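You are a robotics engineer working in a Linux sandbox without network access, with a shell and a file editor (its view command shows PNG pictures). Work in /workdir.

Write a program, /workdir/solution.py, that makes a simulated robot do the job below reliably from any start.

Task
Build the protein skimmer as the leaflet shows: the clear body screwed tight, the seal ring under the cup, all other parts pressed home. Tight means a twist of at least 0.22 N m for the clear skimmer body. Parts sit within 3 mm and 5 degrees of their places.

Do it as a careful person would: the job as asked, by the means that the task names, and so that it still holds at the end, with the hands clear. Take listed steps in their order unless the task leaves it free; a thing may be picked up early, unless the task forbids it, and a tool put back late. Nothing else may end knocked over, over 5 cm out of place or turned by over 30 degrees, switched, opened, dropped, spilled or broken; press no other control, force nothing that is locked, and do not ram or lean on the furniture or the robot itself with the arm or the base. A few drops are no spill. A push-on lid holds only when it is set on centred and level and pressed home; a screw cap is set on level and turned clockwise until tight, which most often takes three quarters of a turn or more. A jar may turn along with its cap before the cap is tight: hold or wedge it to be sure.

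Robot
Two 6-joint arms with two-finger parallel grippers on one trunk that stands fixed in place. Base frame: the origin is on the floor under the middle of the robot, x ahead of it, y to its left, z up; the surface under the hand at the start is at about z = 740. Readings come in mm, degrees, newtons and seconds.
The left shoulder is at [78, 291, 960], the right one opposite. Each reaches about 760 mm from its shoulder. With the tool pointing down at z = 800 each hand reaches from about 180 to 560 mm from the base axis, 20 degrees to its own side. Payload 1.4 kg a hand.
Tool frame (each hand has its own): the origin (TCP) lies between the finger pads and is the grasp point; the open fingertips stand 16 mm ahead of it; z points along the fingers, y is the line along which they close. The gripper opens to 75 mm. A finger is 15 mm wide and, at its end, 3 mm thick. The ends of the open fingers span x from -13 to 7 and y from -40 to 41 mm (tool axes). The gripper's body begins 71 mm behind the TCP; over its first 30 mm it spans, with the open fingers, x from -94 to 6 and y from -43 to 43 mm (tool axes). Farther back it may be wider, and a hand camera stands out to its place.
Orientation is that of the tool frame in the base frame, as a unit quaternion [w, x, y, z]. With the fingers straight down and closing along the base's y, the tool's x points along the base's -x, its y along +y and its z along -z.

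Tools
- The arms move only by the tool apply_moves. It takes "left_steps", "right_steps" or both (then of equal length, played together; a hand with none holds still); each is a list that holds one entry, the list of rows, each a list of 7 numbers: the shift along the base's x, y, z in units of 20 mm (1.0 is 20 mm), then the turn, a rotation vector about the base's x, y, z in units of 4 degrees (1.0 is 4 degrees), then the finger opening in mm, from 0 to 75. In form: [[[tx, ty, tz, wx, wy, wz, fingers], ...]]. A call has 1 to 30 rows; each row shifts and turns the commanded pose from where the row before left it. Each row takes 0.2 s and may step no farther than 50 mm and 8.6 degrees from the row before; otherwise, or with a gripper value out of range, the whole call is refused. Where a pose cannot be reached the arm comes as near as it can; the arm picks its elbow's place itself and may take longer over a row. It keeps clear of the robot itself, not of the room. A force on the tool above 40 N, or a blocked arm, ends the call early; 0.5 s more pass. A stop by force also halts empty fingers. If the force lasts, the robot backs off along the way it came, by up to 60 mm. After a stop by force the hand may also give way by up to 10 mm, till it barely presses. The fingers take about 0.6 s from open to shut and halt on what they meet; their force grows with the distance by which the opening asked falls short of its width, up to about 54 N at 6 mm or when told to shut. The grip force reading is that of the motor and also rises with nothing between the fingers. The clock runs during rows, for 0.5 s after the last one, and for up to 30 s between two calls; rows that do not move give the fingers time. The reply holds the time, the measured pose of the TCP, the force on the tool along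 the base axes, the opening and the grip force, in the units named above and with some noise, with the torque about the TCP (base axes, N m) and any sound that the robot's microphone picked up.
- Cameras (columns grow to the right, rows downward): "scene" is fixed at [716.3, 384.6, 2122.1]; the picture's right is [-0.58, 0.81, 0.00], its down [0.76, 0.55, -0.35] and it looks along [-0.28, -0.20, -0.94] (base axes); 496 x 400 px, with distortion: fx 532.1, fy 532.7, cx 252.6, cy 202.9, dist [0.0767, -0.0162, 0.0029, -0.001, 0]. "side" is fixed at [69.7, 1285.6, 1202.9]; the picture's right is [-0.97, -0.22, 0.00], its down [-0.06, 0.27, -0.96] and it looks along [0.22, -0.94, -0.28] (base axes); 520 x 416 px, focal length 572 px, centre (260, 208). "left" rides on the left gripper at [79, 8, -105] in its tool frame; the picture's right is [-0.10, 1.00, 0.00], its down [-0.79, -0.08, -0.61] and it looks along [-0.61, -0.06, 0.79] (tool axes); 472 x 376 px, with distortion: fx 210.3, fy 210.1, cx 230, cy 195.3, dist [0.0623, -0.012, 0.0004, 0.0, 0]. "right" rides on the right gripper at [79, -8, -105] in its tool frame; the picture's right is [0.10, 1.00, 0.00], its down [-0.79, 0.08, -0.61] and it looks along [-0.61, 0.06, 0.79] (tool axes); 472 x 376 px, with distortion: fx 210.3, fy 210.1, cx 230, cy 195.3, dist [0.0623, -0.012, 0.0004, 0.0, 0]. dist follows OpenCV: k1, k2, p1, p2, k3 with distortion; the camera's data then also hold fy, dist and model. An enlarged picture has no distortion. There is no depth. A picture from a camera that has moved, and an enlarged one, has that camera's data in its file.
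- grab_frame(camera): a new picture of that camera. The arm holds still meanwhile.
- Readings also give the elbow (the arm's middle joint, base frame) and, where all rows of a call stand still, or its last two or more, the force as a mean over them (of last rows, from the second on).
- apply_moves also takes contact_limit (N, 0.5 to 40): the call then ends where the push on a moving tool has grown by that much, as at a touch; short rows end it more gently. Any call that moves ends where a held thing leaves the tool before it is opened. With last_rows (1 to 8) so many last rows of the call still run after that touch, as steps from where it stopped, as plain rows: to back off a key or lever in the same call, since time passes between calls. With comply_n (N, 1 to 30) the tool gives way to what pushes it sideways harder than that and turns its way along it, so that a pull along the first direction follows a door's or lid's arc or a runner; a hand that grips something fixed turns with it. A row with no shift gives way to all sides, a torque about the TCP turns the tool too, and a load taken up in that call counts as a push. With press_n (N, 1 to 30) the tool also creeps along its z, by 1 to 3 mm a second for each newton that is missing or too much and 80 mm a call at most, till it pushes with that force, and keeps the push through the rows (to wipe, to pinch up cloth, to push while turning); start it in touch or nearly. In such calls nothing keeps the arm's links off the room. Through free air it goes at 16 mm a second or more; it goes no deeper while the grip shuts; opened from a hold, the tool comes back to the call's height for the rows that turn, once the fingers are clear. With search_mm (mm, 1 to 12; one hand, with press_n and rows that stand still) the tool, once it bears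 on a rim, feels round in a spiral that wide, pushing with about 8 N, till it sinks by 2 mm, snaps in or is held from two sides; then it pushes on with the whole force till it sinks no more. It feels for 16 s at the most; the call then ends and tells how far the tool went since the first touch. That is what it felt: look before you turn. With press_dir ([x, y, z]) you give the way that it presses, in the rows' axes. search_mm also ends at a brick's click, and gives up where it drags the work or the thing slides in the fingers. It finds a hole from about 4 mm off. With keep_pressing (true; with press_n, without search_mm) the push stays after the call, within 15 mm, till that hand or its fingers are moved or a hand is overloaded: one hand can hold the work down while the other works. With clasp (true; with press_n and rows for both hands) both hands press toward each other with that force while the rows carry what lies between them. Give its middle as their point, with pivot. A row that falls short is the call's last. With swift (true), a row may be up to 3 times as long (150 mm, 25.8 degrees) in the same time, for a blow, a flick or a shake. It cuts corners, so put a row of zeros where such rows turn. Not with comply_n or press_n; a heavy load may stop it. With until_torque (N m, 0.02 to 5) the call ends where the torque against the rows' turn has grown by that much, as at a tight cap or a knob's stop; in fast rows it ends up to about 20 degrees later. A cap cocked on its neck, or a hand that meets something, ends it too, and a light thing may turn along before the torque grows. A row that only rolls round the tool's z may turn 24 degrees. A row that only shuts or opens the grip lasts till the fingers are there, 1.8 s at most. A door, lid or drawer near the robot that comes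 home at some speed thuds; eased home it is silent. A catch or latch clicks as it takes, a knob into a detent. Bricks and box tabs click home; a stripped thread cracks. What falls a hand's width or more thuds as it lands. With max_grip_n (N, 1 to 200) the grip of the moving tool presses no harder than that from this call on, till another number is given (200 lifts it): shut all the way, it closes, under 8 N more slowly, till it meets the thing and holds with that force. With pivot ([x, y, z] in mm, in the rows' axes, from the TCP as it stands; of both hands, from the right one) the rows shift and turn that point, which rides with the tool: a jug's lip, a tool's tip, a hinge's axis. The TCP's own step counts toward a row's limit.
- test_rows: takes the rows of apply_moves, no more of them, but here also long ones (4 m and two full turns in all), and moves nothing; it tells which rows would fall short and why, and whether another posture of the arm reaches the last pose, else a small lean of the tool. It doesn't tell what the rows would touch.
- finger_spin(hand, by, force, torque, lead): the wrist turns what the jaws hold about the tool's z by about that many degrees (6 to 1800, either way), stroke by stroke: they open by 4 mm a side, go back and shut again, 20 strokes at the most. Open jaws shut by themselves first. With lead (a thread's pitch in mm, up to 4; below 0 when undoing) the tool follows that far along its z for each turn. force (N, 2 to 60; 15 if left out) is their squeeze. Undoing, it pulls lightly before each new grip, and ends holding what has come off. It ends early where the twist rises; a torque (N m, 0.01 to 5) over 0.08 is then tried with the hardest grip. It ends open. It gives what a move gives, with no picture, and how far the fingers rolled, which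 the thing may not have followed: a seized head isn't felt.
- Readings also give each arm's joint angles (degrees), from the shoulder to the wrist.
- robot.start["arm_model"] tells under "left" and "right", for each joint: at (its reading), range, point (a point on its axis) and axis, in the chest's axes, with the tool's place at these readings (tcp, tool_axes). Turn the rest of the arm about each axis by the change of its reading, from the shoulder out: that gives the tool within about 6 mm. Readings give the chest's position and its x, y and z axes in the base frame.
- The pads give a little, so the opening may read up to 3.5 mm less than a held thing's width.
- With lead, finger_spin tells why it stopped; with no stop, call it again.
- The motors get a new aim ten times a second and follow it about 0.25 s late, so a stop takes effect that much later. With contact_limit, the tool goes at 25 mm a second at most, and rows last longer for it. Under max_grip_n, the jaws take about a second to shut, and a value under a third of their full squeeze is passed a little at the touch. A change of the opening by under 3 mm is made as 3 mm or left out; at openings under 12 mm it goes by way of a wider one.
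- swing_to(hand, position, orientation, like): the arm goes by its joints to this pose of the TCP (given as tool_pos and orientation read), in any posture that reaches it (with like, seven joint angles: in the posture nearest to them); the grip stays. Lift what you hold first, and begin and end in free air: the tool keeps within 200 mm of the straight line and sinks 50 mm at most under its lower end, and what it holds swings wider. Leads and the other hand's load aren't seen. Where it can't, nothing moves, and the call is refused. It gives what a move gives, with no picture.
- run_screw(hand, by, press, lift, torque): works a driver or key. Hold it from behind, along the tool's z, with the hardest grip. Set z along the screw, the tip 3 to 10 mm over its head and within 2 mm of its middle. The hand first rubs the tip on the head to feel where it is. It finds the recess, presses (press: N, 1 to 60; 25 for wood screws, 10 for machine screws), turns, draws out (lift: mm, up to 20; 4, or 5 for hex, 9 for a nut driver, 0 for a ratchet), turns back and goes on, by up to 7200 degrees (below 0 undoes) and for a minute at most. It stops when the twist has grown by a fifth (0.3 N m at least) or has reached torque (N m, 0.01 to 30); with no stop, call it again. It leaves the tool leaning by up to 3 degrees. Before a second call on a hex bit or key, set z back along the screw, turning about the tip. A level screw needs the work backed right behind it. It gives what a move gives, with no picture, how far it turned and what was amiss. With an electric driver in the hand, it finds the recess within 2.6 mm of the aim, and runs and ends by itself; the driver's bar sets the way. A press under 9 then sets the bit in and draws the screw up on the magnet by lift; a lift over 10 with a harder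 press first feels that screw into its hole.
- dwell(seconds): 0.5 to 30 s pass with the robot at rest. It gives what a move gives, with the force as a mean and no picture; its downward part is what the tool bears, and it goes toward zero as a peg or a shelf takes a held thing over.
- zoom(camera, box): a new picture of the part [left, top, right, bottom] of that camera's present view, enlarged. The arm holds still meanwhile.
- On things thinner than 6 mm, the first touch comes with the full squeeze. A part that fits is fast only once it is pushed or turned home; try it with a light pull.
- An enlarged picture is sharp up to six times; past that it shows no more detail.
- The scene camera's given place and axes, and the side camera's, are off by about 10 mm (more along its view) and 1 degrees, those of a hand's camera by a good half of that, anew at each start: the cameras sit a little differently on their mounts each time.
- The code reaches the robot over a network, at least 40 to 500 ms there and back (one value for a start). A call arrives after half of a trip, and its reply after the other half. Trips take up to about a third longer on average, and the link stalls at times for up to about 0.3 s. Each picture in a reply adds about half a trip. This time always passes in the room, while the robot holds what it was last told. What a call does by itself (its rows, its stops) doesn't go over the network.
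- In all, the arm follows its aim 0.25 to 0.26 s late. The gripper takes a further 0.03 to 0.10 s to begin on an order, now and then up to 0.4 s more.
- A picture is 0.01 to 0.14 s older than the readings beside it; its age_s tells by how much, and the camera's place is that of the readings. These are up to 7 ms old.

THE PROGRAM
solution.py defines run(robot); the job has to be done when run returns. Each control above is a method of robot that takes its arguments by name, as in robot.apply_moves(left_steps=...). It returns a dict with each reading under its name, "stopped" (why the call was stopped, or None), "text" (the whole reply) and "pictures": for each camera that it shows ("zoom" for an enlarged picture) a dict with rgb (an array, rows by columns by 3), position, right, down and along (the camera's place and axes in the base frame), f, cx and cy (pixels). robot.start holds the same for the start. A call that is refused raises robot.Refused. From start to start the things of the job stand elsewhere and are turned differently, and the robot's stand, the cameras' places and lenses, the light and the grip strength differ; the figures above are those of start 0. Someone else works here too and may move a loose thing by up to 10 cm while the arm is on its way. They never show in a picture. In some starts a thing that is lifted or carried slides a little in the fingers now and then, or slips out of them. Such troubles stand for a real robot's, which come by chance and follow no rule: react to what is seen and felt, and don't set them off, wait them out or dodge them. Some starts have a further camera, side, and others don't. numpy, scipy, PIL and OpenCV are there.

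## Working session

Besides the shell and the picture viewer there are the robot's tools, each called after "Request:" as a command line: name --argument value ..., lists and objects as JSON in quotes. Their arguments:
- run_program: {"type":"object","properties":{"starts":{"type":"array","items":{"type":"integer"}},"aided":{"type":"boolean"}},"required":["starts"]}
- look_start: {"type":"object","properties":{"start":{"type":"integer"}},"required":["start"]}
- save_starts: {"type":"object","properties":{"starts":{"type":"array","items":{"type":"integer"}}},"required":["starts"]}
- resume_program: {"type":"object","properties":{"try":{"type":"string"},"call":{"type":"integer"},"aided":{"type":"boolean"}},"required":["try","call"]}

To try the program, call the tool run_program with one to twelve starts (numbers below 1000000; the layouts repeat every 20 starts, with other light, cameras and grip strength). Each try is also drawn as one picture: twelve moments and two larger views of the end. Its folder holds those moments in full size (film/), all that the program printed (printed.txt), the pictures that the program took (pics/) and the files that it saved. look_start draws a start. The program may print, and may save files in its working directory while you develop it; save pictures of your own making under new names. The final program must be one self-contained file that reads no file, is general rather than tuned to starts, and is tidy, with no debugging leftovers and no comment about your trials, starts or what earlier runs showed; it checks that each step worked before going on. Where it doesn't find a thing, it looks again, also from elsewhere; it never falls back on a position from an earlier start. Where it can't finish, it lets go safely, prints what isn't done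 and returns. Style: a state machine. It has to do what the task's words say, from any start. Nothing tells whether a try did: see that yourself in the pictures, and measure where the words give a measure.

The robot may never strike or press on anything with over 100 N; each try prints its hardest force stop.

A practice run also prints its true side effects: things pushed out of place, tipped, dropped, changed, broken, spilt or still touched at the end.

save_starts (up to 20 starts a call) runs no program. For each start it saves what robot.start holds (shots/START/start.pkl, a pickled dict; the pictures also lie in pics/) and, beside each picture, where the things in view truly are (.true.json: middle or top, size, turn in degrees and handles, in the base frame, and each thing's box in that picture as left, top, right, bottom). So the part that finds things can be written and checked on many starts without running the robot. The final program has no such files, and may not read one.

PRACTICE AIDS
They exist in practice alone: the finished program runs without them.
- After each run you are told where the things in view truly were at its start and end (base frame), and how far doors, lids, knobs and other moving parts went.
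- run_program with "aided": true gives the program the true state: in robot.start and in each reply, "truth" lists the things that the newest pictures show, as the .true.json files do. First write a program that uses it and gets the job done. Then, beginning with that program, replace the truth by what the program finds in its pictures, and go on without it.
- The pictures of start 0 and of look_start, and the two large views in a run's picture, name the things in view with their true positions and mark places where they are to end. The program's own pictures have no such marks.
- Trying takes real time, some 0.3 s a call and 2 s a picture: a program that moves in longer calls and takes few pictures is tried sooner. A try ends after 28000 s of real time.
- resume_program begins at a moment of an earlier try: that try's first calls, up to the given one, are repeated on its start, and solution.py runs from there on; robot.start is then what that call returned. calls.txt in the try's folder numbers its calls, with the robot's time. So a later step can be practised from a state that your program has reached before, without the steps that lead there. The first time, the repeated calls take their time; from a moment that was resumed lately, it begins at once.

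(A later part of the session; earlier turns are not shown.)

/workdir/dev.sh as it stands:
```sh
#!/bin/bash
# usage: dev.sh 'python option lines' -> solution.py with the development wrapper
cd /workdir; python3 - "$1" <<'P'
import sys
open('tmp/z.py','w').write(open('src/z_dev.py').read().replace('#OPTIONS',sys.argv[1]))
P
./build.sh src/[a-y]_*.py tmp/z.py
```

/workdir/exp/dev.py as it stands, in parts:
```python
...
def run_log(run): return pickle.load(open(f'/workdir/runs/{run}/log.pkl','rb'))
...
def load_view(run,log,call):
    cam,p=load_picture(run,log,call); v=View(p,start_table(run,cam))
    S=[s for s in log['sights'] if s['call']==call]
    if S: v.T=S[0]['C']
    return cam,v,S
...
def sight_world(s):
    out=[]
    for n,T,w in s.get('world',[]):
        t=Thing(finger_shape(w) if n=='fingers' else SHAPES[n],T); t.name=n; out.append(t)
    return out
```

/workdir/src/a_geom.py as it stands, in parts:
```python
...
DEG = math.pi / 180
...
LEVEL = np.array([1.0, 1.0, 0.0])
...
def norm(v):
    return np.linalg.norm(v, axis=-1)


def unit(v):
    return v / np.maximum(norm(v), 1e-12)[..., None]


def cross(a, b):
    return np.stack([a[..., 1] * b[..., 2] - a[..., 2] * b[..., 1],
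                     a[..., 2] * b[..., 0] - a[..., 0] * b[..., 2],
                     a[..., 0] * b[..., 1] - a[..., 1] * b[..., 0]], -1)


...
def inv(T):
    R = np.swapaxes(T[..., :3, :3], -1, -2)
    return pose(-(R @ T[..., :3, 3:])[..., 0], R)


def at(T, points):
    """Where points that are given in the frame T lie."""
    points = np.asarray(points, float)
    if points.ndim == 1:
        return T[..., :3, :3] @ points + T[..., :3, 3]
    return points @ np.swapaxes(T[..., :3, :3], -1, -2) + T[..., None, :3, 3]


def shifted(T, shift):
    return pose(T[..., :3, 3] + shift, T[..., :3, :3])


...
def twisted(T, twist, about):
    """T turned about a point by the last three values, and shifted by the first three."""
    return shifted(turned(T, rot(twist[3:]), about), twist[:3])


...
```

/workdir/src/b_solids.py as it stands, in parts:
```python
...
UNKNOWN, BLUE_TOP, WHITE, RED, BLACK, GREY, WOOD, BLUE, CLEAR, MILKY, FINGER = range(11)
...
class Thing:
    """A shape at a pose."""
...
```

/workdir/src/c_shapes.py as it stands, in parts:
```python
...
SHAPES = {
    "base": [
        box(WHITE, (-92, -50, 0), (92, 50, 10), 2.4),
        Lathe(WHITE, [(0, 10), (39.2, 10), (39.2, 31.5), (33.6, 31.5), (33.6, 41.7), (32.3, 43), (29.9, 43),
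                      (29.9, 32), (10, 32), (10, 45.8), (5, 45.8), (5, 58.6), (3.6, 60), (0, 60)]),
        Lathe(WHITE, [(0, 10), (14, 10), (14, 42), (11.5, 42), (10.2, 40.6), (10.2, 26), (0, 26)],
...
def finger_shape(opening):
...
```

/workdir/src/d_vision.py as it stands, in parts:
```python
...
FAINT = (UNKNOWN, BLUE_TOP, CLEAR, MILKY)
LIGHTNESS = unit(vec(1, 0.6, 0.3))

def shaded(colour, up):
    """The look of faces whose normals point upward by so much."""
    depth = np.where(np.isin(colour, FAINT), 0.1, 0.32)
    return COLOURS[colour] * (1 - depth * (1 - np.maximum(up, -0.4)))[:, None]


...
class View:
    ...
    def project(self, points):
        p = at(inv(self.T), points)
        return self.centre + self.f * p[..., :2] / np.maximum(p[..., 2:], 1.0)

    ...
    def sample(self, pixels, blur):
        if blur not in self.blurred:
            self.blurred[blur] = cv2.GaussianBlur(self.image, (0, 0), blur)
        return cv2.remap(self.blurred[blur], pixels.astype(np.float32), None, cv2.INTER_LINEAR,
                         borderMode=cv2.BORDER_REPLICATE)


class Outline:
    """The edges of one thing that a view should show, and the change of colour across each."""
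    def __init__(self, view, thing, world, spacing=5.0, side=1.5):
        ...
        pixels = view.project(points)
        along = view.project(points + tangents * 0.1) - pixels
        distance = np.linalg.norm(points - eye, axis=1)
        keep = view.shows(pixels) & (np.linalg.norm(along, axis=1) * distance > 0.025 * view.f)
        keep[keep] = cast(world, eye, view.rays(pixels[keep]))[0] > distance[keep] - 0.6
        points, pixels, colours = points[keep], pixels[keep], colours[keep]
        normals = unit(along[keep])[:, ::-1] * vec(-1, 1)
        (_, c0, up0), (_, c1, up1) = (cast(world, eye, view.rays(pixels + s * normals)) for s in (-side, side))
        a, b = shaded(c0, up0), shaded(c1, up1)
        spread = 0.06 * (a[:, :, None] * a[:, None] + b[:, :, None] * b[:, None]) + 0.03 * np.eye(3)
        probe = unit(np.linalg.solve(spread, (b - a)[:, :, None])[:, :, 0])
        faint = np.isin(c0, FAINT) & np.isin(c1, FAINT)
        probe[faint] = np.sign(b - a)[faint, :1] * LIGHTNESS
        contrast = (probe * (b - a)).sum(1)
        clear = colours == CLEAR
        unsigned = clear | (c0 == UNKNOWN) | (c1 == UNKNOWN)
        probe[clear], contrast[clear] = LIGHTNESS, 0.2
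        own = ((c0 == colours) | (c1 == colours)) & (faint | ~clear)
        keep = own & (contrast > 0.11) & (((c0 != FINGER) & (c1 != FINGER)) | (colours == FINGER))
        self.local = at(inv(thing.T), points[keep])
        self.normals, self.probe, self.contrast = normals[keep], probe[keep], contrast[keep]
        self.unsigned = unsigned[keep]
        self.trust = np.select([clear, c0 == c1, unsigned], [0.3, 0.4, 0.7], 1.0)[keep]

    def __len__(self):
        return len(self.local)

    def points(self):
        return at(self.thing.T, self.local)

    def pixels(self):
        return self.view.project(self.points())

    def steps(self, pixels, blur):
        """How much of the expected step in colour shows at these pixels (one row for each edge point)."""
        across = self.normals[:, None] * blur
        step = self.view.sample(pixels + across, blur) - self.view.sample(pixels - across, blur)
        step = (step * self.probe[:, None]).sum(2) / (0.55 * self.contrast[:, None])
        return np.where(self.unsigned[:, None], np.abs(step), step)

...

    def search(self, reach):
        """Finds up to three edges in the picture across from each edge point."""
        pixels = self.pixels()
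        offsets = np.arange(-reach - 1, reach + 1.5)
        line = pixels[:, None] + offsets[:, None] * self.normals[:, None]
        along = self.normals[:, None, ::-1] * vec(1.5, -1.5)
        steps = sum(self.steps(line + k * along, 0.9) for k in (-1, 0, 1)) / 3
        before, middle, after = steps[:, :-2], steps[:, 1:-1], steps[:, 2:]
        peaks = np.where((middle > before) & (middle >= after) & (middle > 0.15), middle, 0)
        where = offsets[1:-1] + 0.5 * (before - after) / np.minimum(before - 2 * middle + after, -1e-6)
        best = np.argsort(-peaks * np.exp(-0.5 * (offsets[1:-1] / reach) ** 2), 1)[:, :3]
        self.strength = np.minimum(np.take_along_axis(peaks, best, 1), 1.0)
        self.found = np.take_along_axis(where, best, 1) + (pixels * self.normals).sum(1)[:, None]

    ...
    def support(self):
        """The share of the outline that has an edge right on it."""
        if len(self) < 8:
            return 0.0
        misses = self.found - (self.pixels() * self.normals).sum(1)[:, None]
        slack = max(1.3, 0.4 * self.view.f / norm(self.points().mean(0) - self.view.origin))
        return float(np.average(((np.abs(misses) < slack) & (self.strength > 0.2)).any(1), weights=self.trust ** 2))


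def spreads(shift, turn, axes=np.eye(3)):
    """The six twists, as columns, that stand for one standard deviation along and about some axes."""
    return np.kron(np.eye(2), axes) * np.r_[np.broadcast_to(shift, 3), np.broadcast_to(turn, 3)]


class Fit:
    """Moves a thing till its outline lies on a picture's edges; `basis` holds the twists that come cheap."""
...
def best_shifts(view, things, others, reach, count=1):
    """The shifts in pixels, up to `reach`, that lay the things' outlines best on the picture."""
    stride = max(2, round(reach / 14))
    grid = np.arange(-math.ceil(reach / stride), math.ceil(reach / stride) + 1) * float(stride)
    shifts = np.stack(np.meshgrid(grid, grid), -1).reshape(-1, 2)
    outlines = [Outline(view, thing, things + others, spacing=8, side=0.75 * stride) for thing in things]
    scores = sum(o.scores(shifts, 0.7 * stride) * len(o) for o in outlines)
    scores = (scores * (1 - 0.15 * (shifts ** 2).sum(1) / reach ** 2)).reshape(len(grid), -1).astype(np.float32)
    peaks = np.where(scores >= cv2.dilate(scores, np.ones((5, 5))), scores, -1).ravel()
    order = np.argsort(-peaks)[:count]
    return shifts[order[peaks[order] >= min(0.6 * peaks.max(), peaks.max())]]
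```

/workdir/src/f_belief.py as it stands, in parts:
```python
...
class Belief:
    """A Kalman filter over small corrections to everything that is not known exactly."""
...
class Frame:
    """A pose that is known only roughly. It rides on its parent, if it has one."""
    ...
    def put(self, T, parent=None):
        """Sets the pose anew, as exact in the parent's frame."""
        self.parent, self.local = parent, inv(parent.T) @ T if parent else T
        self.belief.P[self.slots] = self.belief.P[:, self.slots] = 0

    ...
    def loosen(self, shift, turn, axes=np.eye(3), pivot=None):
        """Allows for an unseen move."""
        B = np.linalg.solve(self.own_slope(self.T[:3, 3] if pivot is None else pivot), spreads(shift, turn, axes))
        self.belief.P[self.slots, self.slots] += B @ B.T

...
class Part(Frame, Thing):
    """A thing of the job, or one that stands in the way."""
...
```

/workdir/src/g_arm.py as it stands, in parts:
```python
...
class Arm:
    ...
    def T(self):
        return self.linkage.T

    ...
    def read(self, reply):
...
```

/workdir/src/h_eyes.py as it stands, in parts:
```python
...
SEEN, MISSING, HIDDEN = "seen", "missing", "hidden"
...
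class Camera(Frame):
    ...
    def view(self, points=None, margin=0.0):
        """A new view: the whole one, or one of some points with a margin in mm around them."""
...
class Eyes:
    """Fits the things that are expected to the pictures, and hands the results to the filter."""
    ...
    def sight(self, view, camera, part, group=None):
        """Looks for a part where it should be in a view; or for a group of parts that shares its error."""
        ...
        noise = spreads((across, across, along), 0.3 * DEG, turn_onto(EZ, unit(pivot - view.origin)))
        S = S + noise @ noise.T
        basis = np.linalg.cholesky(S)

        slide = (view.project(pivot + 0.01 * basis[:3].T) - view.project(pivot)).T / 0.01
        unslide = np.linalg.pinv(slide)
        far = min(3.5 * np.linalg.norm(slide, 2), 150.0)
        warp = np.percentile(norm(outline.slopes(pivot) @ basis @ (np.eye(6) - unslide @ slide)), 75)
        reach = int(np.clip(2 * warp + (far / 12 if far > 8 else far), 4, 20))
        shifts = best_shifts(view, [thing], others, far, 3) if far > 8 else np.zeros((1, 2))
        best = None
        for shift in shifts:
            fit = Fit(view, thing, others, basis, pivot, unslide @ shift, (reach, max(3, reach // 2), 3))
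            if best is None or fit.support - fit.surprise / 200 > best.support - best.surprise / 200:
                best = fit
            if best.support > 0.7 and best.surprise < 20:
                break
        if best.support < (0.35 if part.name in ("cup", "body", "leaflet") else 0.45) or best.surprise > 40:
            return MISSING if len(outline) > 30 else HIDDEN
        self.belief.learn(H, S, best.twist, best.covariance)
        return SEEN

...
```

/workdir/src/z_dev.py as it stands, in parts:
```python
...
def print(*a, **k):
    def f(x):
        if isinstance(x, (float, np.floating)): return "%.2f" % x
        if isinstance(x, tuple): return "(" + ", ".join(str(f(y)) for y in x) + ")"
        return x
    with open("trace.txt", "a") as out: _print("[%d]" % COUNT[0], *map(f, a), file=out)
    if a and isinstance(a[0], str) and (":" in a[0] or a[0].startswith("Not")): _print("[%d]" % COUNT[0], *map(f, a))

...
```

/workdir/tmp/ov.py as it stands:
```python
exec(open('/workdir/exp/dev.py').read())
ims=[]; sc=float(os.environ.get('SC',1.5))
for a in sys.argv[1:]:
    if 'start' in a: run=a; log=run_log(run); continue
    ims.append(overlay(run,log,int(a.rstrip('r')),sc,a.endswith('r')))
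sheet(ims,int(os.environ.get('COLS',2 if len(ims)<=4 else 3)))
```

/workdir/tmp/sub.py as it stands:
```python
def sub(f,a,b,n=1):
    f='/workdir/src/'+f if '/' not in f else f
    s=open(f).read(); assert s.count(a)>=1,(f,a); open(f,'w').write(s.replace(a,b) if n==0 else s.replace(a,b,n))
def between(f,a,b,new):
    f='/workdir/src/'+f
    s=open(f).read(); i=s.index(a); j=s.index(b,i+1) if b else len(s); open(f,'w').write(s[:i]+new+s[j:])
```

View /workdir/tmp/a.png

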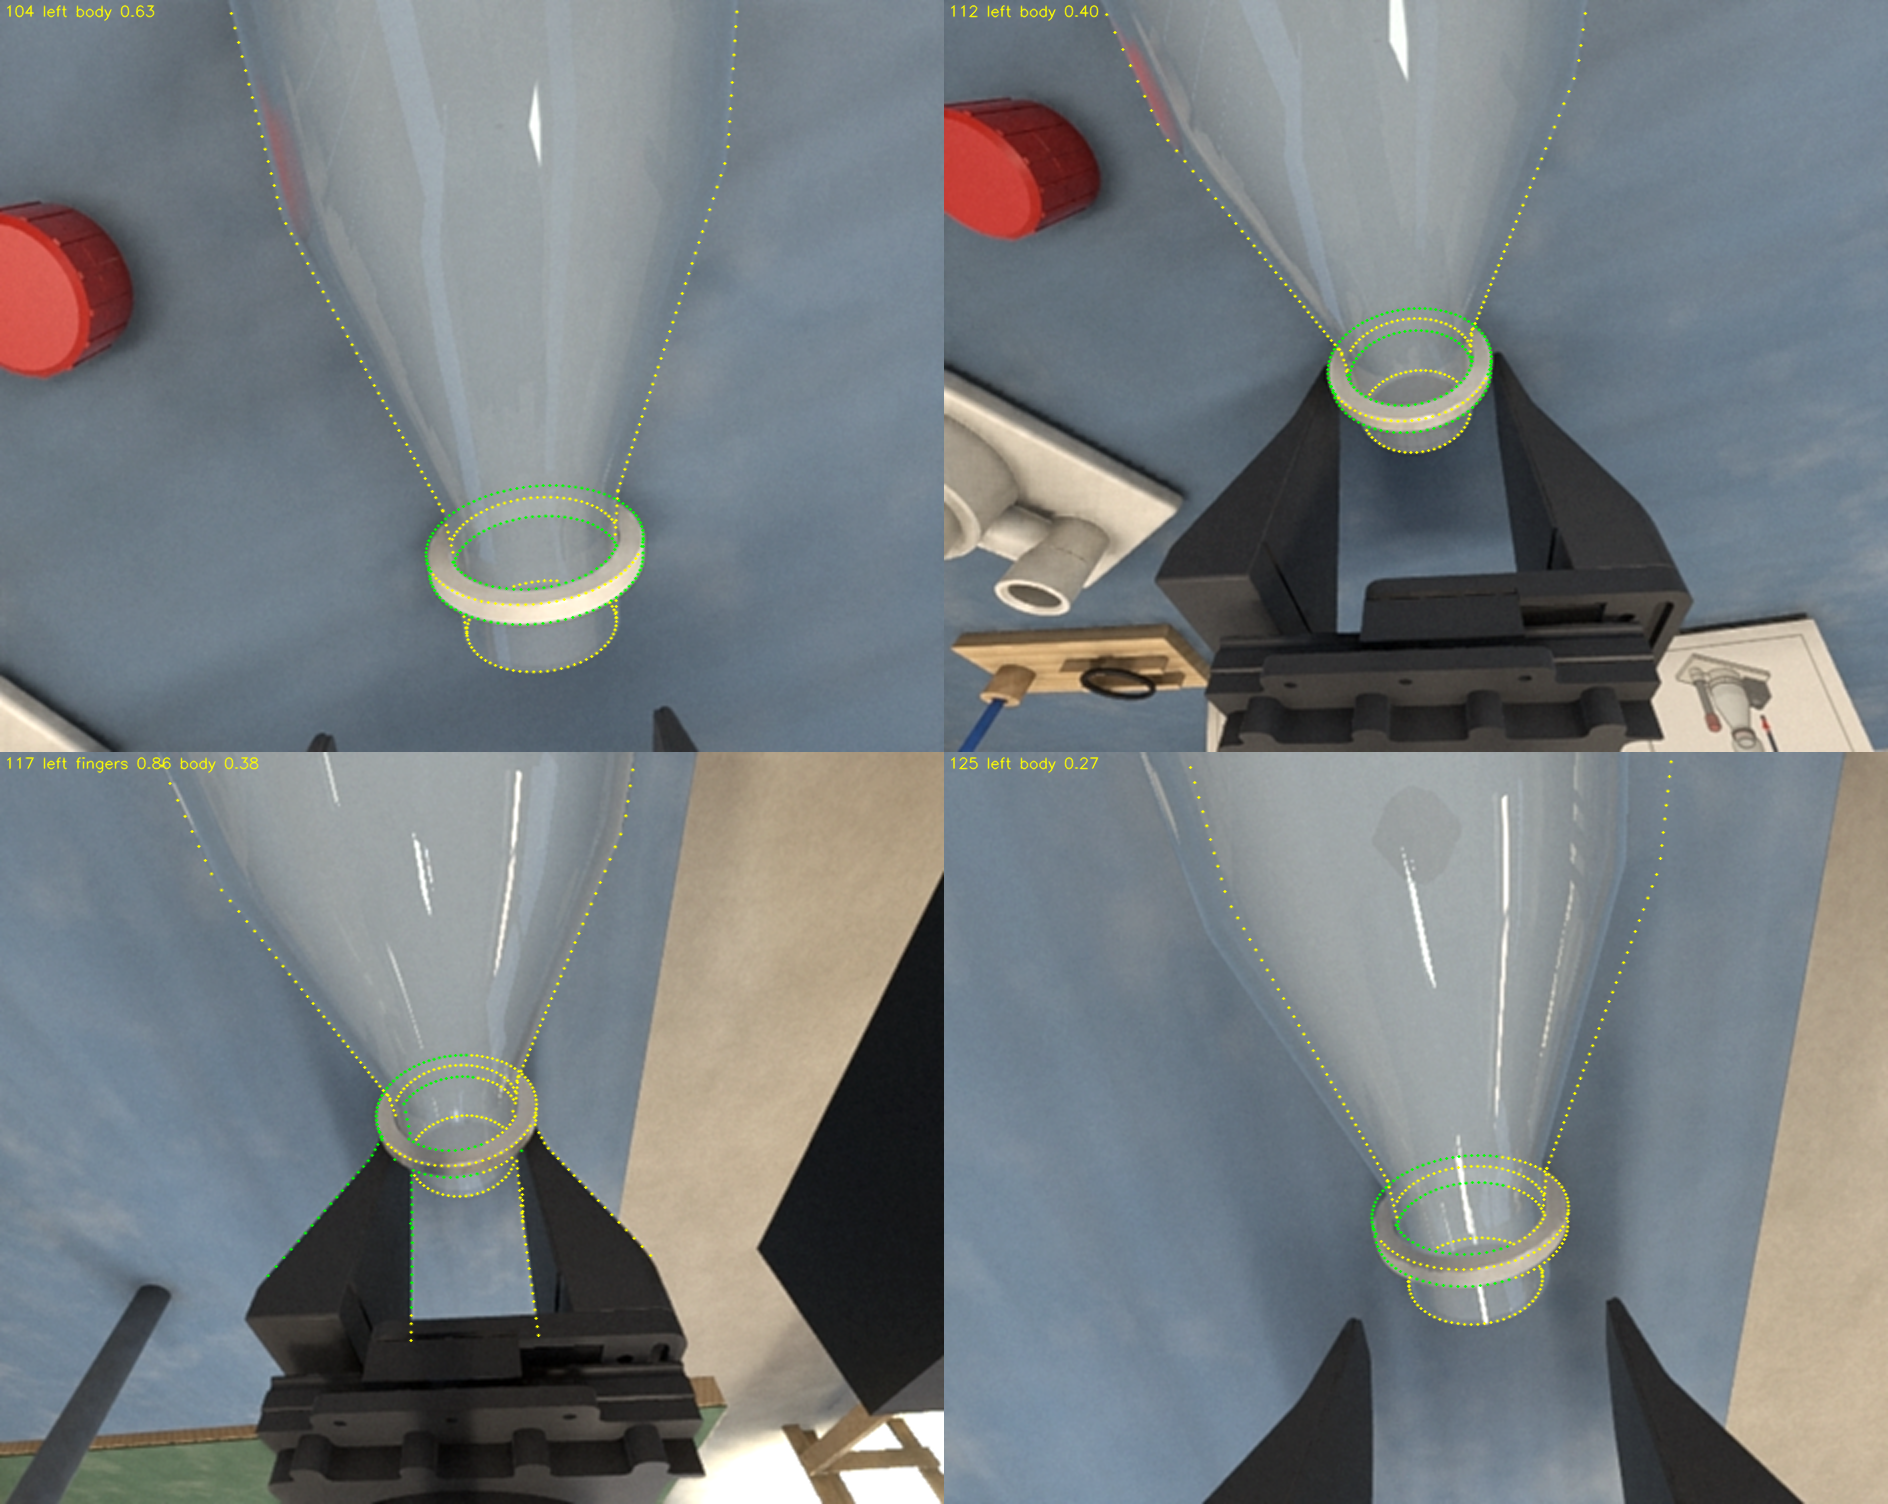

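```bash
cd /workdir && sed -i '1a os.path.exists("/workdir/tmp/a.png") and os.remove("/workdir/tmp/a.png")' tmp/ov.py; export OMP_NUM_THREADS=1; SC=1 python3 tmp/ov.py 013_start6 104 013_start14 121 125 013_start0 110 115 115r
```

```text
(no output)
```

View /workdir/tmp/a.png

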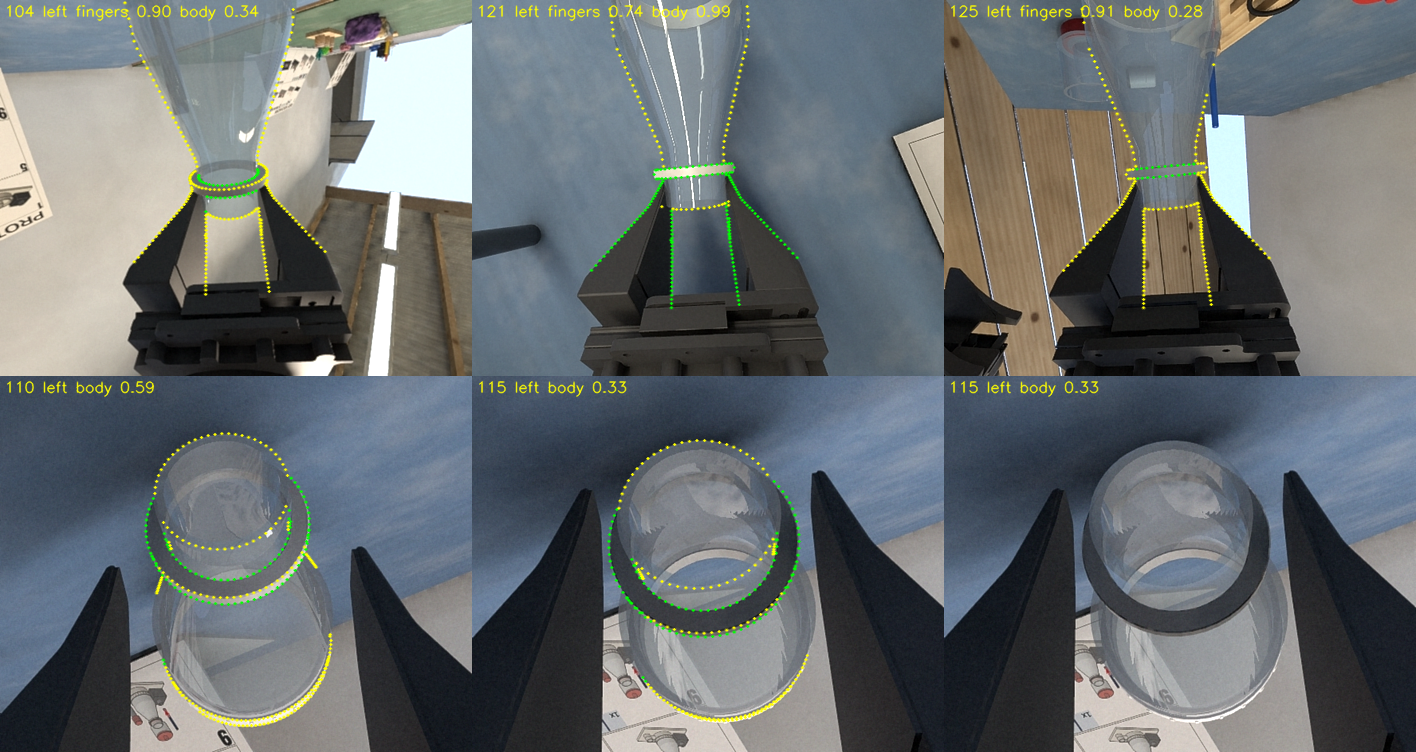

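```bash
cd /workdir && cp src/d_vision.py tmp/d_old.py && cat > tmp/ev.py <<'E'
# usage: ev.py variant_file|- runs... : support when present / displaced, and convergence
exec(open('/workdir/exp/dev.py').read())
if sys.argv[1]!='-': exec(open(sys.argv[1]).read())
rng=np.random.default_rng(0); R=collections.defaultdict(list); every=int(os.environ.get('EVERY',1)); only=os.environ.get('ONLY','').split()
k=0
for run in sys.argv[2:]:
    log=run_log(run)
    for s in log['sights']:
        if s['group'] or s['count']<30 or s['part'] in('leaflet',) or (only and s['part'] not in only): continue
        k+=1
        if k%every: continue
        cam,v,_=load_view(run,log,s['call']); v.T=s['C']; W=sight_world(s)
        shape=finger_shape(s['width']) if s['part']=='fingers' else SHAPES[s['part']]
        t=Thing(shape,s['T']); o=Outline(v,t,[t]+W)
        if len(o)<20: continue
        pv=o.points().mean(0); px=norm(pv-v.origin)/v.f; B=spreads(max(1.5,2*px),1.5*DEG)
        f=Fit(v,t,W,B,pv,reaches=(5,3,3)); t.T=f.T
        d=unit(rng.normal(size=3)*LEVEL)
        g=Fit(v,Thing(shape,shifted(f.T,d*rng.uniform(12,50))),W,B,pv,reaches=(8,4,3))
        d=unit(cross(rng.normal(size=3),unit(pv-v.origin)))
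        h=Fit(v,Thing(shape,shifted(f.T,d*3.5*px)),W,B,pv,reaches=(8,4,3))
        e=norm(v.project(at(h.T@inv(f.T),pv))-v.project(pv))
        R[s['part']].append((f.support,g.support if g.count>30 else np.nan,e,s['call'],run))
for n,r in R.items():
    a=np.array([x[:3] for x in r]); w=sorted(r)[:3]
    print('%-8s %3d present %s absent %s conv px %s worst'%(n,len(a),np.percentile(a[:,0],[0,10,50]),np.nanpercentile(a[:,1],[50,90,100]),np.percentile(a[:,2],[50,90,100])),[(x[4][2:].replace('_start','s'),x[3]) for x in w])
E
python3 - <<'E'
exec(open('/workdir/tmp/sub.py').read())
between('d_vision.py','        a, b = shaded(c0, up0)','    def __len__','''        a, b = shaded(c0, up0), shaded(c1, up1)
        change = (b - a) / ((a + b) / 2 + DARK)
        unknown = (c0 == UNKNOWN) | (c1 == UNKNOWN) | (c0 == CLEAR) | (c1 == CLEAR)
        faint = np.isin(c0, FAINT) & np.isin(c1, FAINT)
        probe = np.where(faint[:, None], np.sign(change[:, :1]) * LIGHTNESS, change @ np.linalg.inv(COLOUR_SPREAD))
        contrast = (probe * change).sum(1)
        clear = colours == CLEAR
        keep = ((c0 == colours) | (c1 == colours)) & (faint | ~clear) & (norm(change) > 0.12)
        keep &= ((c0 != FINGER) & (c1 != FINGER)) | (colours == FINGER)
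        self.local, self.normals = at(inv(thing.T), points[keep]), normals[keep]
        self.probe = probe[keep] / contrast[keep, None]
        self.leniency = np.where(unknown | (c0 == c1), 0.8, 0.45)[keep]
        self.trust = np.select([clear, c0 == c1, unknown], [0.3, 0.4, 0.7], 1.0)[keep]

''')
between('d_vision.py','    def steps(self','    def search(self','''    def steps(self, pixels, blur, evenly=False):
        """How much of the expected step in colour shows at these pixels (one row for each edge point), and
        how much of any step. Steps count against the colour on the spot, or `evenly` against a row's mean."""
        across = self.normals[:, None] * blur
        a, b = self.view.sample(pixels - across, blur), self.view.sample(pixels + across, blur)
        level = (a + b) / 2 + DARK
        step = (b - a) / (0.55 * (level.mean(1, keepdims=True) if evenly else level))
        return (step * self.probe[:, None]).sum(2), norm(step) / 0.45

    def scores(self, shifts, blur):
        """How well the outline suits the picture when moved by each of these shifts (0 to 1)."""
        if len(self) < 8:
            return np.zeros(len(shifts))
        expected, any_step = self.steps(self.pixels()[:, None] + shifts, blur)
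        steps = np.maximum(expected / 0.8, np.minimum(any_step, 1) * (self.leniency[:, None] ** 2))
        return self.trust @ np.minimum(steps, 1) / self.trust.sum()

''')
between('d_vision.py','        steps = sum(self.steps(line','        self.found =','''        expected, any_step = np.mean([self.steps(line + k * along, 0.9, True) for k in (-1, 0, 1)], 0)
        steps = np.maximum(expected, any_step)
        before, middle, after = steps[:, :-2], steps[:, 1:-1], steps[:, 2:]
        strength = np.maximum(np.minimum(expected, 1), np.minimum(any_step, 1) * self.leniency[:, None])[:, 1:-1]
        peaks = np.where((middle > before) & (middle >= after) & (strength > 0.15), strength, 0)
        where = offsets[1:-1] + 0.5 * (before - after) / np.minimum(before - 2 * middle + after, -1e-6)
        best = np.argsort(-peaks * np.exp(-0.5 * (offsets[1:-1] / reach) ** 2), 1)[:, :3]
        self.strength = np.take_along_axis(peaks, best, 1)
''')
sub('d_vision.py','''        return float(np.average(((np.abs(misses) < slack) & (self.strength > 0.2)).any(1), weights=self.trust ** 2))''',
'''        met = (np.minimum(self.strength / 0.55, 1) * (np.abs(misses) < slack)).max(1)
        return float(np.average(met, weights=self.trust ** 2))''')
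sub('d_vision.py','LIGHTNESS = unit','DARK = 0.1  # what is darker drowns in grain\nCOLOUR_SPREAD = 0.15 + 0.02 * np.eye(3)  # of a step in colour: shade upsets its lightness far more than its hue\nLIGHTNESS = unit')
E
export OMP_NUM_THREADS=1; (python3 tmp/ev.py tmp/d_old.py 013_start{6,14,0} > tmp/o1 2>&1 & python3 tmp/ev.py - 013_start{6,14,0} > tmp/o2 2>&1; wait); cat tmp/o1; echo; cat tmp/o2
```

```text
base      69 present [0.43 0.59 0.72] absent [0.06 0.28 0.85] conv px [0.1  3.81 6.11] worst [('3s6', 87), ('3s14', 100), ('3s6', 68)]
holder    24 present [0.67 0.8  0.9 ] absent [0.04 0.59 0.88] conv px [0.29 0.57 2.86] worst [('3s0', 16), ('3s0', 29), ('3s6', 29)]
ring      20 present [0.55 0.66 0.77] absent [0.16 0.28 0.71] conv px [0.55 1.38 8.9 ] worst [('3s6', 33), ('3s6', 66), ('3s6', 35)]
tube      14 present [0.86 0.87 0.95] absent [0.01 0.37 0.58] conv px [0.69 4.03 4.23] worst [('3s6', 40), ('3s0', 18), ('3s6', 18)]
body      43 present [0.23 0.31 0.69] absent [0.03 0.14 0.55] conv px [0.42 3.45 5.7 ] worst [('3s14', 66), ('3s14', 124), ('3s14', 125)]
muffler   19 present [0.02 0.63 0.91] absent [0.02 0.66 0.85] conv px [0.69 3.91 7.84] worst [('3s14', 49), ('3s0', 70), ('3s14', 35)]
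lid       17 present [0.79 0.91 0.97] absent [0.04 0.87 0.9 ] conv px [0.35 0.51 0.54] worst [('3s0', 44), ('3s0', 70), ('3s0', 107)]
plate     84 present [0.7  0.75 0.94] absent [0.03 0.12 0.97] conv px [0.1  0.35 1.94] worst [('3s6', 87), ('3s14', 91), ('3s0', 40)]
knob      16 present [0.93 0.94 0.96] absent [0.03 0.28 0.99] conv px [0.38 0.56 0.64] worst [('3s0', 23), ('3s6', 31), ('3s0', 31)]
cup       17 present [0.64 0.68 0.8 ] absent [0.16 0.29 0.52] conv px [0.36 3.36 6.14] worst [('3s0', 31), ('3s0', 40), ('3s0', 44)]
pipe      16 present [0.53 0.75 0.91] absent [0.23 0.68 0.95] conv px [0.37 0.78 0.89] worst [('3s6', 42), ('3s6', 46), ('3s14', 29)]
fingers   24 present [0.74 0.83 0.93] absent [0.05 0.22 0.34] conv px [0.17 0.46 0.72] worst [('3s14', 121), ('3s14', 63), ('3s14', 61)]

base      69 present [0.63 0.68 0.77] absent [0.15 0.36 0.62] conv px [0.06 0.28 5.82] worst [('3s6', 33), ('3s6', 42), ('3s14', 64)]
holder    24 present [0.48 0.59 0.71] absent [0.23 0.49 0.8 ] conv px [0.3  2.17 3.98] worst [('3s6', 31), ('3s0', 16), ('3s6', 29)]
ring      20 present [0.57 0.6  0.69] absent [0.24 0.4  0.45] conv px [2.93 4.05 5.09] worst [('3s6', 66), ('3s6', 35), ('3s0', 44)]
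tube      14 present [0.68 0.71 0.82] absent [0.13 0.46 0.56] conv px [2.11 6.83 7.42] worst [('3s6', 40), ('3s0', 40), ('3s6', 46)]
body      43 present [0.58 0.66 0.8 ] absent [0.11 0.3  0.51] conv px [0.31 3.5  5.45] worst [('3s0', 40), ('3s6', 46), ('3s0', 42)]
muffler   19 present [0.15 0.52 0.83] absent [0.14 0.61 0.75] conv px [0.68 4.99 8.37] worst [('3s14', 49), ('3s14', 35), ('3s0', 70)]
lid       17 present [0.57 0.84 0.9 ] absent [0.12 0.53 0.85] conv px [0.4  0.57 5.13] worst [('3s0', 44), ('3s0', 70), ('3s0', 107)]
plate     84 present [0.55 0.76 0.91] absent [0.13 0.24 0.91] conv px [0.09 0.44 8.25] worst [('3s0', 22), ('3s14', 66), ('3s14', 100)]
knob      16 present [0.78 0.82 0.89] absent [0.09 0.36 0.94] conv px [0.38 0.55 0.75] worst [('3s6', 66), ('3s14', 23), ('3s6', 31)]
cup       17 present [0.64 0.67 0.77] absent [0.18 0.34 0.48] conv px [0.36 2.21 6.5 ] worst [('3s0', 31), ('3s0', 44), ('3s6', 29)]
pipe      16 present [0.63 0.64 0.83] absent [0.22 0.57 0.73] conv px [0.51 2.96 4.62] worst [('3s0', 33), ('3s14', 33), ('3s14', 35)]
fingers   24 present [0.8  0.86 0.95] absent [0.09 0.23 0.36] conv px [0.14 0.47 0.78] worst [('3s14', 121), ('3s6', 101), ('3s6', 61)]
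```

```bash
cd /workdir && python3 - <<'E'
exec(open('/workdir/tmp/sub.py').read())
sub('d_vision.py','''        self.leniency = np.where(unknown | (c0 == c1), 0.8, 0.45)[keep]
''','''        pale = ((c0 == WHITE) | (c1 == WHITE)) & (c0 != BLUE_TOP) & (c1 != BLUE_TOP)
        self.leniency = np.select([unknown | (c0 == c1), pale], [0.8, 0.4], 0.0)[keep]
''')
sub('d_vision.py','''        steps = np.maximum(expected, any_step)
''','''        steps = np.maximum(expected, any_step * self.leniency[:, None])
''')
sub('d_vision.py','np.minimum(self.strength / 0.55, 1)','np.minimum(self.strength / 0.45, 1)')
sub('d_vision.py','''    stride = max(2, round(reach / 14))
''','''    stride = max(1, math.ceil(reach / 14))
    blur = max(0.9, 0.7 * stride)
''')
sub('d_vision.py','side=0.75 * stride)','side=max(1.5, blur))')
sub('d_vision.py','o.scores(shifts, 0.7 * stride)','o.scores(shifts, blur)')
sub('h_eyes.py','(far / 12 if far > 8 else far), 4, 20))','far / 12 + 1, 3, 20))')
sub('h_eyes.py','if far > 8 else np.zeros((1, 2))','if far > 2.5 else np.zeros((1, 2))')
E
cat > tmp/ev.py <<'E'
# usage: ev.py variant_file|- runs... : support when present / displaced, and convergence, through Eyes.sight
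exec(open('/workdir/exp/dev.py').read())
if sys.argv[1]!='-': exec(open(sys.argv[1]).read())
_fits=[]; _i=Fit.__init__
def _f(self,*a,**k): _i(self,*a,**k); _fits.append(self)
Fit.__init__=_f
def trial(v,name,shape,T,W,shift,turn,pv):
    B=Belief(); p=Part(B,name); p.shape=shape; p.put(T); p.loosen(shift,turn,pivot=pv); c=Frame(B,v.T)
    e=Eyes.__new__(Eyes); e.belief=B; e.scenery=lambda *a:W; del _fits[:]
    r=e.sight(v,c,p); f=max(_fits,key=lambda f:f.support-f.surprise/200) if _fits else None
    return r,f
rng=np.random.default_rng(0); R=collections.defaultdict(list); every=int(os.environ.get('EVERY',1)); only=os.environ.get('ONLY','').split()
k=0
for run in sys.argv[2:]:
    log=run_log(run)
    for s in log['sights']:
        if s['group'] or s['count']<30 or s['part'] in('leaflet',) or (only and s['part'] not in only): continue
        k+=1
        if k%every: continue
        cam,v,_=load_view(run,log,s['call']); v.T=s['C']; W=sight_world(s); n=s['part']
        shape=finger_shape(s['width']) if n=='fingers' else SHAPES[n]
        t=Thing(shape,s['T']); o=Outline(v,t,[t]+W)
        if len(o)<20: continue
        pv=o.points().mean(0); px=norm(pv-v.origin)/v.f; sd=max(1.5,2*px)
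        r,f=trial(v,n,shape,s['T'],W,sd,1.5*DEG,pv)
        if f is None: continue
        side=lambda: unit(cross(rng.normal(size=3),unit(pv-v.origin)))
        rg,g=trial(v,n,shape,shifted(f.T,side()*(6*sd+rng.uniform(0,30))),W,sd,1.5*DEG,pv)
        rh,h=trial(v,n,shape,twisted(f.T,np.r_[side()*1.8*sd,rng.normal(size=3)*DEG],pv),W,sd,1.5*DEG,pv)
        e=norm(v.project(at(h.T@inv(f.T),pv))-v.project(pv)) if h else 0
        R[n].append((f.support,g.support if g and g.count>30 else np.nan,e,r==MISSING,rg==SEEN,s['call'],run))
for n,r in R.items():
    a=np.array([x[:5] for x in r]); w=sorted(r)[:3]
    print('%-8s %3d present %s absent %s conv px %s falsemiss %d falseseen %d'%(n,len(a),np.percentile(a[:,0],[0,10,50]),np.nanpercentile(a[:,1],[50,90,100]),np.percentile(a[:,2],[50,90,100]),*a[:,3:].sum(0)),[(x[6][1:].replace('_start','s'),x[5]) for x in w])
E
export OMP_NUM_THREADS=1; (python3 tmp/ev.py tmp/d_old.py 013_start{6,14,0} > tmp/o1 2>&1 & python3 tmp/ev.py - 013_start{6,14,0} > tmp/o2 2>&1; wait); cut -c1-125 tmp/o1; echo; cat tmp/o2
```

```text
base      69 present [0.43 0.59 0.73] absent [0.09 0.36 0.87] conv px [0.11 0.69 6.41] falsemiss 2 falseseen 2 [('13s6', 87),
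holder    24 present [0.7 0.8 0.9] absent [0.04 0.49 0.58] conv px [0.28 0.65 0.85] falsemiss 0 falseseen 3 [('13s0', 16), ('
ring      20 present [0.55 0.69 0.75] absent [0.09 0.22 0.26] conv px [0.48 1.2  1.76] falsemiss 0 falseseen 0 [('13s6', 33),
tube      14 present [0.86 0.87 0.95] absent [0.08 0.47 0.65] conv px [1.04 2.16 6.32] falsemiss 0 falseseen 2 [('13s6', 40),
body      43 present [0.23 0.31 0.69] absent [0.03 0.08 0.63] conv px [0.66 2.4  3.72] falsemiss 7 falseseen 2 [('13s14', 66)
muffler   19 present [0.02 0.61 0.91] absent [0.01 0.09 0.42] conv px [0.66 3.34 6.34] falsemiss 1 falseseen 0 [('13s14', 49)
lid       17 present [0.79 0.91 0.97] absent [0.   0.09 0.1 ] conv px [0.47 0.65 0.71] falsemiss 0 falseseen 0 [('13s0', 44),
plate     84 present [0.7  0.75 0.94] absent [0.03 0.13 0.69] conv px [0.41 1.14 2.68] falsemiss 0 falseseen 1 [('13s6', 87),
knob      16 present [0.93 0.94 0.96] absent [0.   0.01 0.01] conv px [0.36 0.68 0.74] falsemiss 0 falseseen 0 [('13s0', 23),
cup       17 present [0.64 0.68 0.81] absent [0.15 0.22 0.27] conv px [0.49 2.8  3.61] falsemiss 0 falseseen 1 [('13s0', 31),
pipe      16 present [0.53 0.75 0.91] absent [0.11 0.67 0.69] conv px [0.41 1.02 3.56] falsemiss 0 falseseen 3 [('13s6', 42),
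fingers   24 present [0.74 0.83 0.93] absent [0.08 0.42 0.49] conv px [0.29 1.   1.59] falsemiss 0 falseseen 1 [('13s14', 121

base      69 present [0.61 0.7  0.8 ] absent [0.17 0.41 0.9 ] conv px [ 0.1   1.78 11.83] falsemiss 0 falseseen 4 [('13s14', 66), ('13s6', 66), ('13s14', 68)]
holder    24 present [0.63 0.74 0.83] absent [0.06 0.45 0.58] conv px [0.34 0.63 0.75] falsemiss 0 falseseen 3 [('13s0', 16), ('13s0', 29), ('13s0', 31)]
ring      20 present [0.27 0.4  0.58] absent [0.08 0.21 0.25] conv px [1.09 2.59 5.04] falsemiss 6 falseseen 0 [('13s6', 46), ('13s6', 31), ('13s6', 35)]
tube      14 present [0.74 0.78 0.88] absent [0.07 0.41 0.62] conv px [0.82 2.05 2.34] falsemiss 0 falseseen 1 [('13s6', 40), ('13s6', 35), ('13s6', 46)]
body      43 present [0.57 0.65 0.8 ] absent [0.09 0.18 0.6 ] conv px [0.73 2.82 5.31] falsemiss 0 falseseen 4 [('13s0', 70), ('13s6', 46), ('13s14', 112)]
muffler   19 present [0.02 0.58 0.86] absent [0.   0.16 0.41] conv px [0.48 3.06 5.58] falsemiss 1 falseseen 0 [('13s14', 49), ('13s0', 70), ('13s14', 35)]
lid       17 present [0.79 0.89 0.98] absent [0.01 0.18 0.36] conv px [0.43 0.67 0.74] falsemiss 0 falseseen 0 [('13s0', 44), ('13s0', 70), ('13s0', 107)]
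plate     84 present [0.63 0.8  0.93] absent [0.08 0.26 0.65] conv px [0.39 1.16 3.12] falsemiss 0 falseseen 1 [('13s14', 86), ('13s14', 80), ('13s14', 92)]
knob      16 present [0.81 0.83 0.93] absent [0.   0.01 0.03] conv px [0.42 0.59 0.68] falsemiss 0 falseseen 1 [('13s14', 23), ('13s6', 31), ('13s6', 23)]
cup       17 present [0.56 0.61 0.75] absent [0.16 0.25 0.27] conv px [0.49 2.57 3.72] falsemiss 0 falseseen 1 [('13s0', 31), ('13s0', 40), ('13s6', 35)]
pipe      16 present [0.44 0.71 0.88] absent [0.01 0.47 0.67] conv px [0.39 1.21 1.51] falsemiss 1 falseseen 3 [('13s14', 25), ('13s0', 25), ('13s6', 42)]
fingers   24 present [0.82 0.89 0.93] absent [0.1  0.42 0.55] conv px [0.25 1.   1.31] falsemiss 0 falseseen 1 [('13s14', 121), ('13s0', 67), ('13s6', 61)]
```

```bash
cd /workdir && python3 - <<'E'
exec(open('/workdir/tmp/sub.py').read())
sub('d_vision.py','''        contrast = (probe * change).sum(1)
''','''        contrast = (probe * change).sum(1) / np.maximum(norm(change), 1.0)
''')
sub('h_eyes.py','(0.35 if part.name in ("cup", "body", "leaflet") else 0.45)','0.42')
E
export OMP_NUM_THREADS=1; ONLY="ring pipe holder tube" python3 tmp/ev.py - 013_start{6,14,0}; ./dev.sh ''
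```

```text
holder    24 present [0.63 0.75 0.87] absent [0.1  0.24 0.46] conv px [0.35 0.66 4.  ] falsemiss 0 falseseen 1 [('13s0', 16), ('13s0', 29), ('13s6', 35)]
ring      20 present [0.49 0.53 0.7 ] absent [0.19 0.31 0.37] conv px [0.54 1.69 2.11] falsemiss 0 falseseen 1 [('13s6', 46), ('13s6', 33), ('13s6', 35)]
tube      14 present [0.83 0.88 0.95] absent [0.05 0.38 0.94] conv px [0.9  1.31 6.7 ] falsemiss 0 falseseen 2 [('13s6', 40), ('13s6', 46), ('13s6', 35)]
pipe      16 present [0.5  0.76 0.9 ] absent [0.   0.42 0.46] conv px [0.43 0.97 1.72] falsemiss 0 falseseen 2 [('13s14', 25), ('13s0', 25), ('13s6', 42)]
```

Request:
run_program --starts '[6,14,0]' --aided true

```text
start 6: the program ran to its end; ended at 234 s after 136 calls; force stops 0; side effects: sk body is still touched; picture: runs/014_start6/film.png
truly, at the start (base frame, mm): skimmer base middle [345.0, 33.0, 773.0], turned 20.0 degrees; black seal ring middle [536.0, -41.0, 761.0], turned -106.0 degrees; red bubble plate middle [493.0, 236.0, 750.0], turned -112.0 degrees; clear skimmer body middle [328.0, 257.0, 773.0], turned -17.0 degrees; collection cup middle [483.0, -254.0, 771.0], turned 136.0 degrees; red cup lid middle [275.0, -295.0, 753.0], turned 154.0 degrees; grey drain pipe middle [498.0, 501.0, 797.0], turned -115.0 degrees; red level knob middle [285.0, 170.0, 754.0], turned 5.0 degrees; blue air tube middle [514.0, -119.0, 800.0], turned -106.0 degrees; white air muffler middle [280.0, -136.0, 753.0], turned -93.0 degrees; skimmer parts holder middle [528.0, -69.0, 754.0], turned -106.0 degrees; leaflet middle [721.0, 171.0, 873.0], turned -94.0 degrees
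truly, at the end (base frame, mm): skimmer base middle [345.0, 33.0, 773.0], turned 20.0 degrees; black seal ring middle [536.0, -41.0, 761.0], turned -106.0 degrees; red bubble plate middle [345.0, 33.0, 798.0], turned -152.0 degrees; clear skimmer body middle [356.0, 397.0, 808.0], turned -123.0 degrees; collection cup middle [483.0, -254.0, 771.0], turned 136.0 degrees; red cup lid middle [275.0, -295.0, 753.0], turned 154.0 degrees; grey drain pipe middle [498.0, 501.0, 797.0], turned -115.0 degrees; red level knob middle [285.0, 170.0, 754.0], turned 5.0 degrees; blue air tube middle [514.0, -119.0, 800.0], turned -106.0 degrees; white air muffler middle [280.0, -136.0, 753.0], turned -93.0 degrees; leaflet middle [721.0, 171.0, 873.0], turned -94.0 degrees
[136] grasp: the fingers have missed the body
wall 219 cpu 59 calls 136

start 14: the program ran to its end; ended at 350 s after 250 calls; force stops 0; side effects: sk holder is still touched; sk seal is still touched; picture: runs/014_start14/film.png
truly, at the start (base frame, mm): skimmer base middle [379.0, -73.0, 773.0], turned 118.0 degrees; black seal ring middle [490.0, -277.0, 761.0], turned -95.0 degrees; red bubble plate middle [442.0, 105.0, 750.0], turned 33.0 degrees; clear skimmer body middle [590.0, 346.0, 773.0], turned -113.0 degrees; collection cup middle [357.0, -410.0, 771.0], turned 176.0 degrees; red cup lid middle [589.0, -237.0, 753.0], turned -87.0 degrees; grey drain pipe middle [405.0, 335.0, 797.0], turned -87.0 degrees; red level knob middle [543.0, -30.0, 754.0], turned -100.0 degrees; blue air tube middle [482.0, -359.0, 800.0], turned -95.0 degrees; white air muffler middle [440.0, -473.0, 753.0], turned -160.0 degrees; skimmer parts holder middle [487.0, -307.0, 754.0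], turned -95.0 degrees
truly, at the end (base frame, mm): skimmer base middle [378.0, -72.0, 773.0], turned 118.0 degrees; black seal ring middle [489.0, -277.0, 761.0], turned -96.0 degrees; red bubble plate middle [378.0, -72.0, 798.0], turned 102.0 degrees; clear skimmer body middle [378.0, -72.0, 843.0], turned -138.0 degrees; collection cup middle [357.0, -410.0, 771.0], turned 176.0 degrees; red cup lid middle [589.0, -237.0, 753.0], turned -87.0 degrees; grey drain pipe middle [405.0, 335.0, 797.0], turned -87.0 degrees; red level knob middle [543.0, -30.0, 754.0], turned -100.0 degrees; blue air tube middle [479.0, -358.0, 800.0], turned -96.0 degrees; white air muffler middle [440.0, -473.0, 753.0], turned -160.0 degrees; skimmer parts holder middle [486.0, -307.0, 754.0], turned -97.0 degrees; leaflet middle [786.0, 40.0, 873.0], turned -97.0 degrees
[250] grasp: the fingers have missed the ring
wall 363 cpu 50 calls 250

start 0: the program ran to its end; ended at 187 s after 143 calls; force stops 0; side effects: sk body is still touched; picture: runs/014_start0/film.png
truly, at the start (base frame, mm): skimmer base middle [318.0, 15.0, 773.0], turned 107.0 degrees; black seal ring middle [300.0, -207.0, 761.0], turned -100.0 degrees; red bubble plate middle [460.0, 475.0, 750.0], turned 32.0 degrees; clear skimmer body middle [448.0, 303.0, 773.0], turned 153.0 degrees; collection cup middle [495.0, -257.0, 771.0], turned 131.0 degrees; red cup lid middle [540.0, -17.0, 753.0], turned 115.0 degrees; grey drain pipe middle [319.0, 405.0, 797.0], turned -96.0 degrees; red level knob middle [460.0, 125.0, 754.0], turned -117.0 degrees; blue air tube middle [285.0, -287.0, 800.0], turned -100.0 degrees; white air muffler middle [449.0, -391.0, 753.0],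 turned 36.0 degrees; skimmer parts holder middle [295.0, -236.0, 754.0], turned -100.0 degrees
truly, at the end (base frame, mm): skimmer base middle [317.0, 15.0, 773.0], turned 107.0 degrees; black seal ring middle [300.0, -207.0, 761.0], turned -100.0 degrees; red bubble plate middle [317.0, 15.0, 798.0], turned -37.0 degrees; clear skimmer body middle [385.0, 277.0, 808.0], turned -90.0 degrees; collection cup middle [495.0, -257.0, 771.0], turned 131.0 degrees; red cup lid middle [540.0, -17.0, 753.0], turned 115.0 degrees; grey drain pipe middle [319.0, 405.0, 797.0], turned -96.0 degrees; red level knob middle [460.0, 125.0, 754.0], turned -117.0 degrees; blue air tube middle [285.0, -287.0, 800.0], turned -100.0 degrees; white air muffler middle [449.0, -391.0, 753.0], turned 36.0 degrees; skimmer parts holder middle [295.0, -236.0, 754.0], turned -100.0 degrees; leaflet middle [705.0, -36.0, 873.0], turned -92.0 degrees
[143] grasp: the fingers have missed the body
wall 186 cpu 46 calls 143
```

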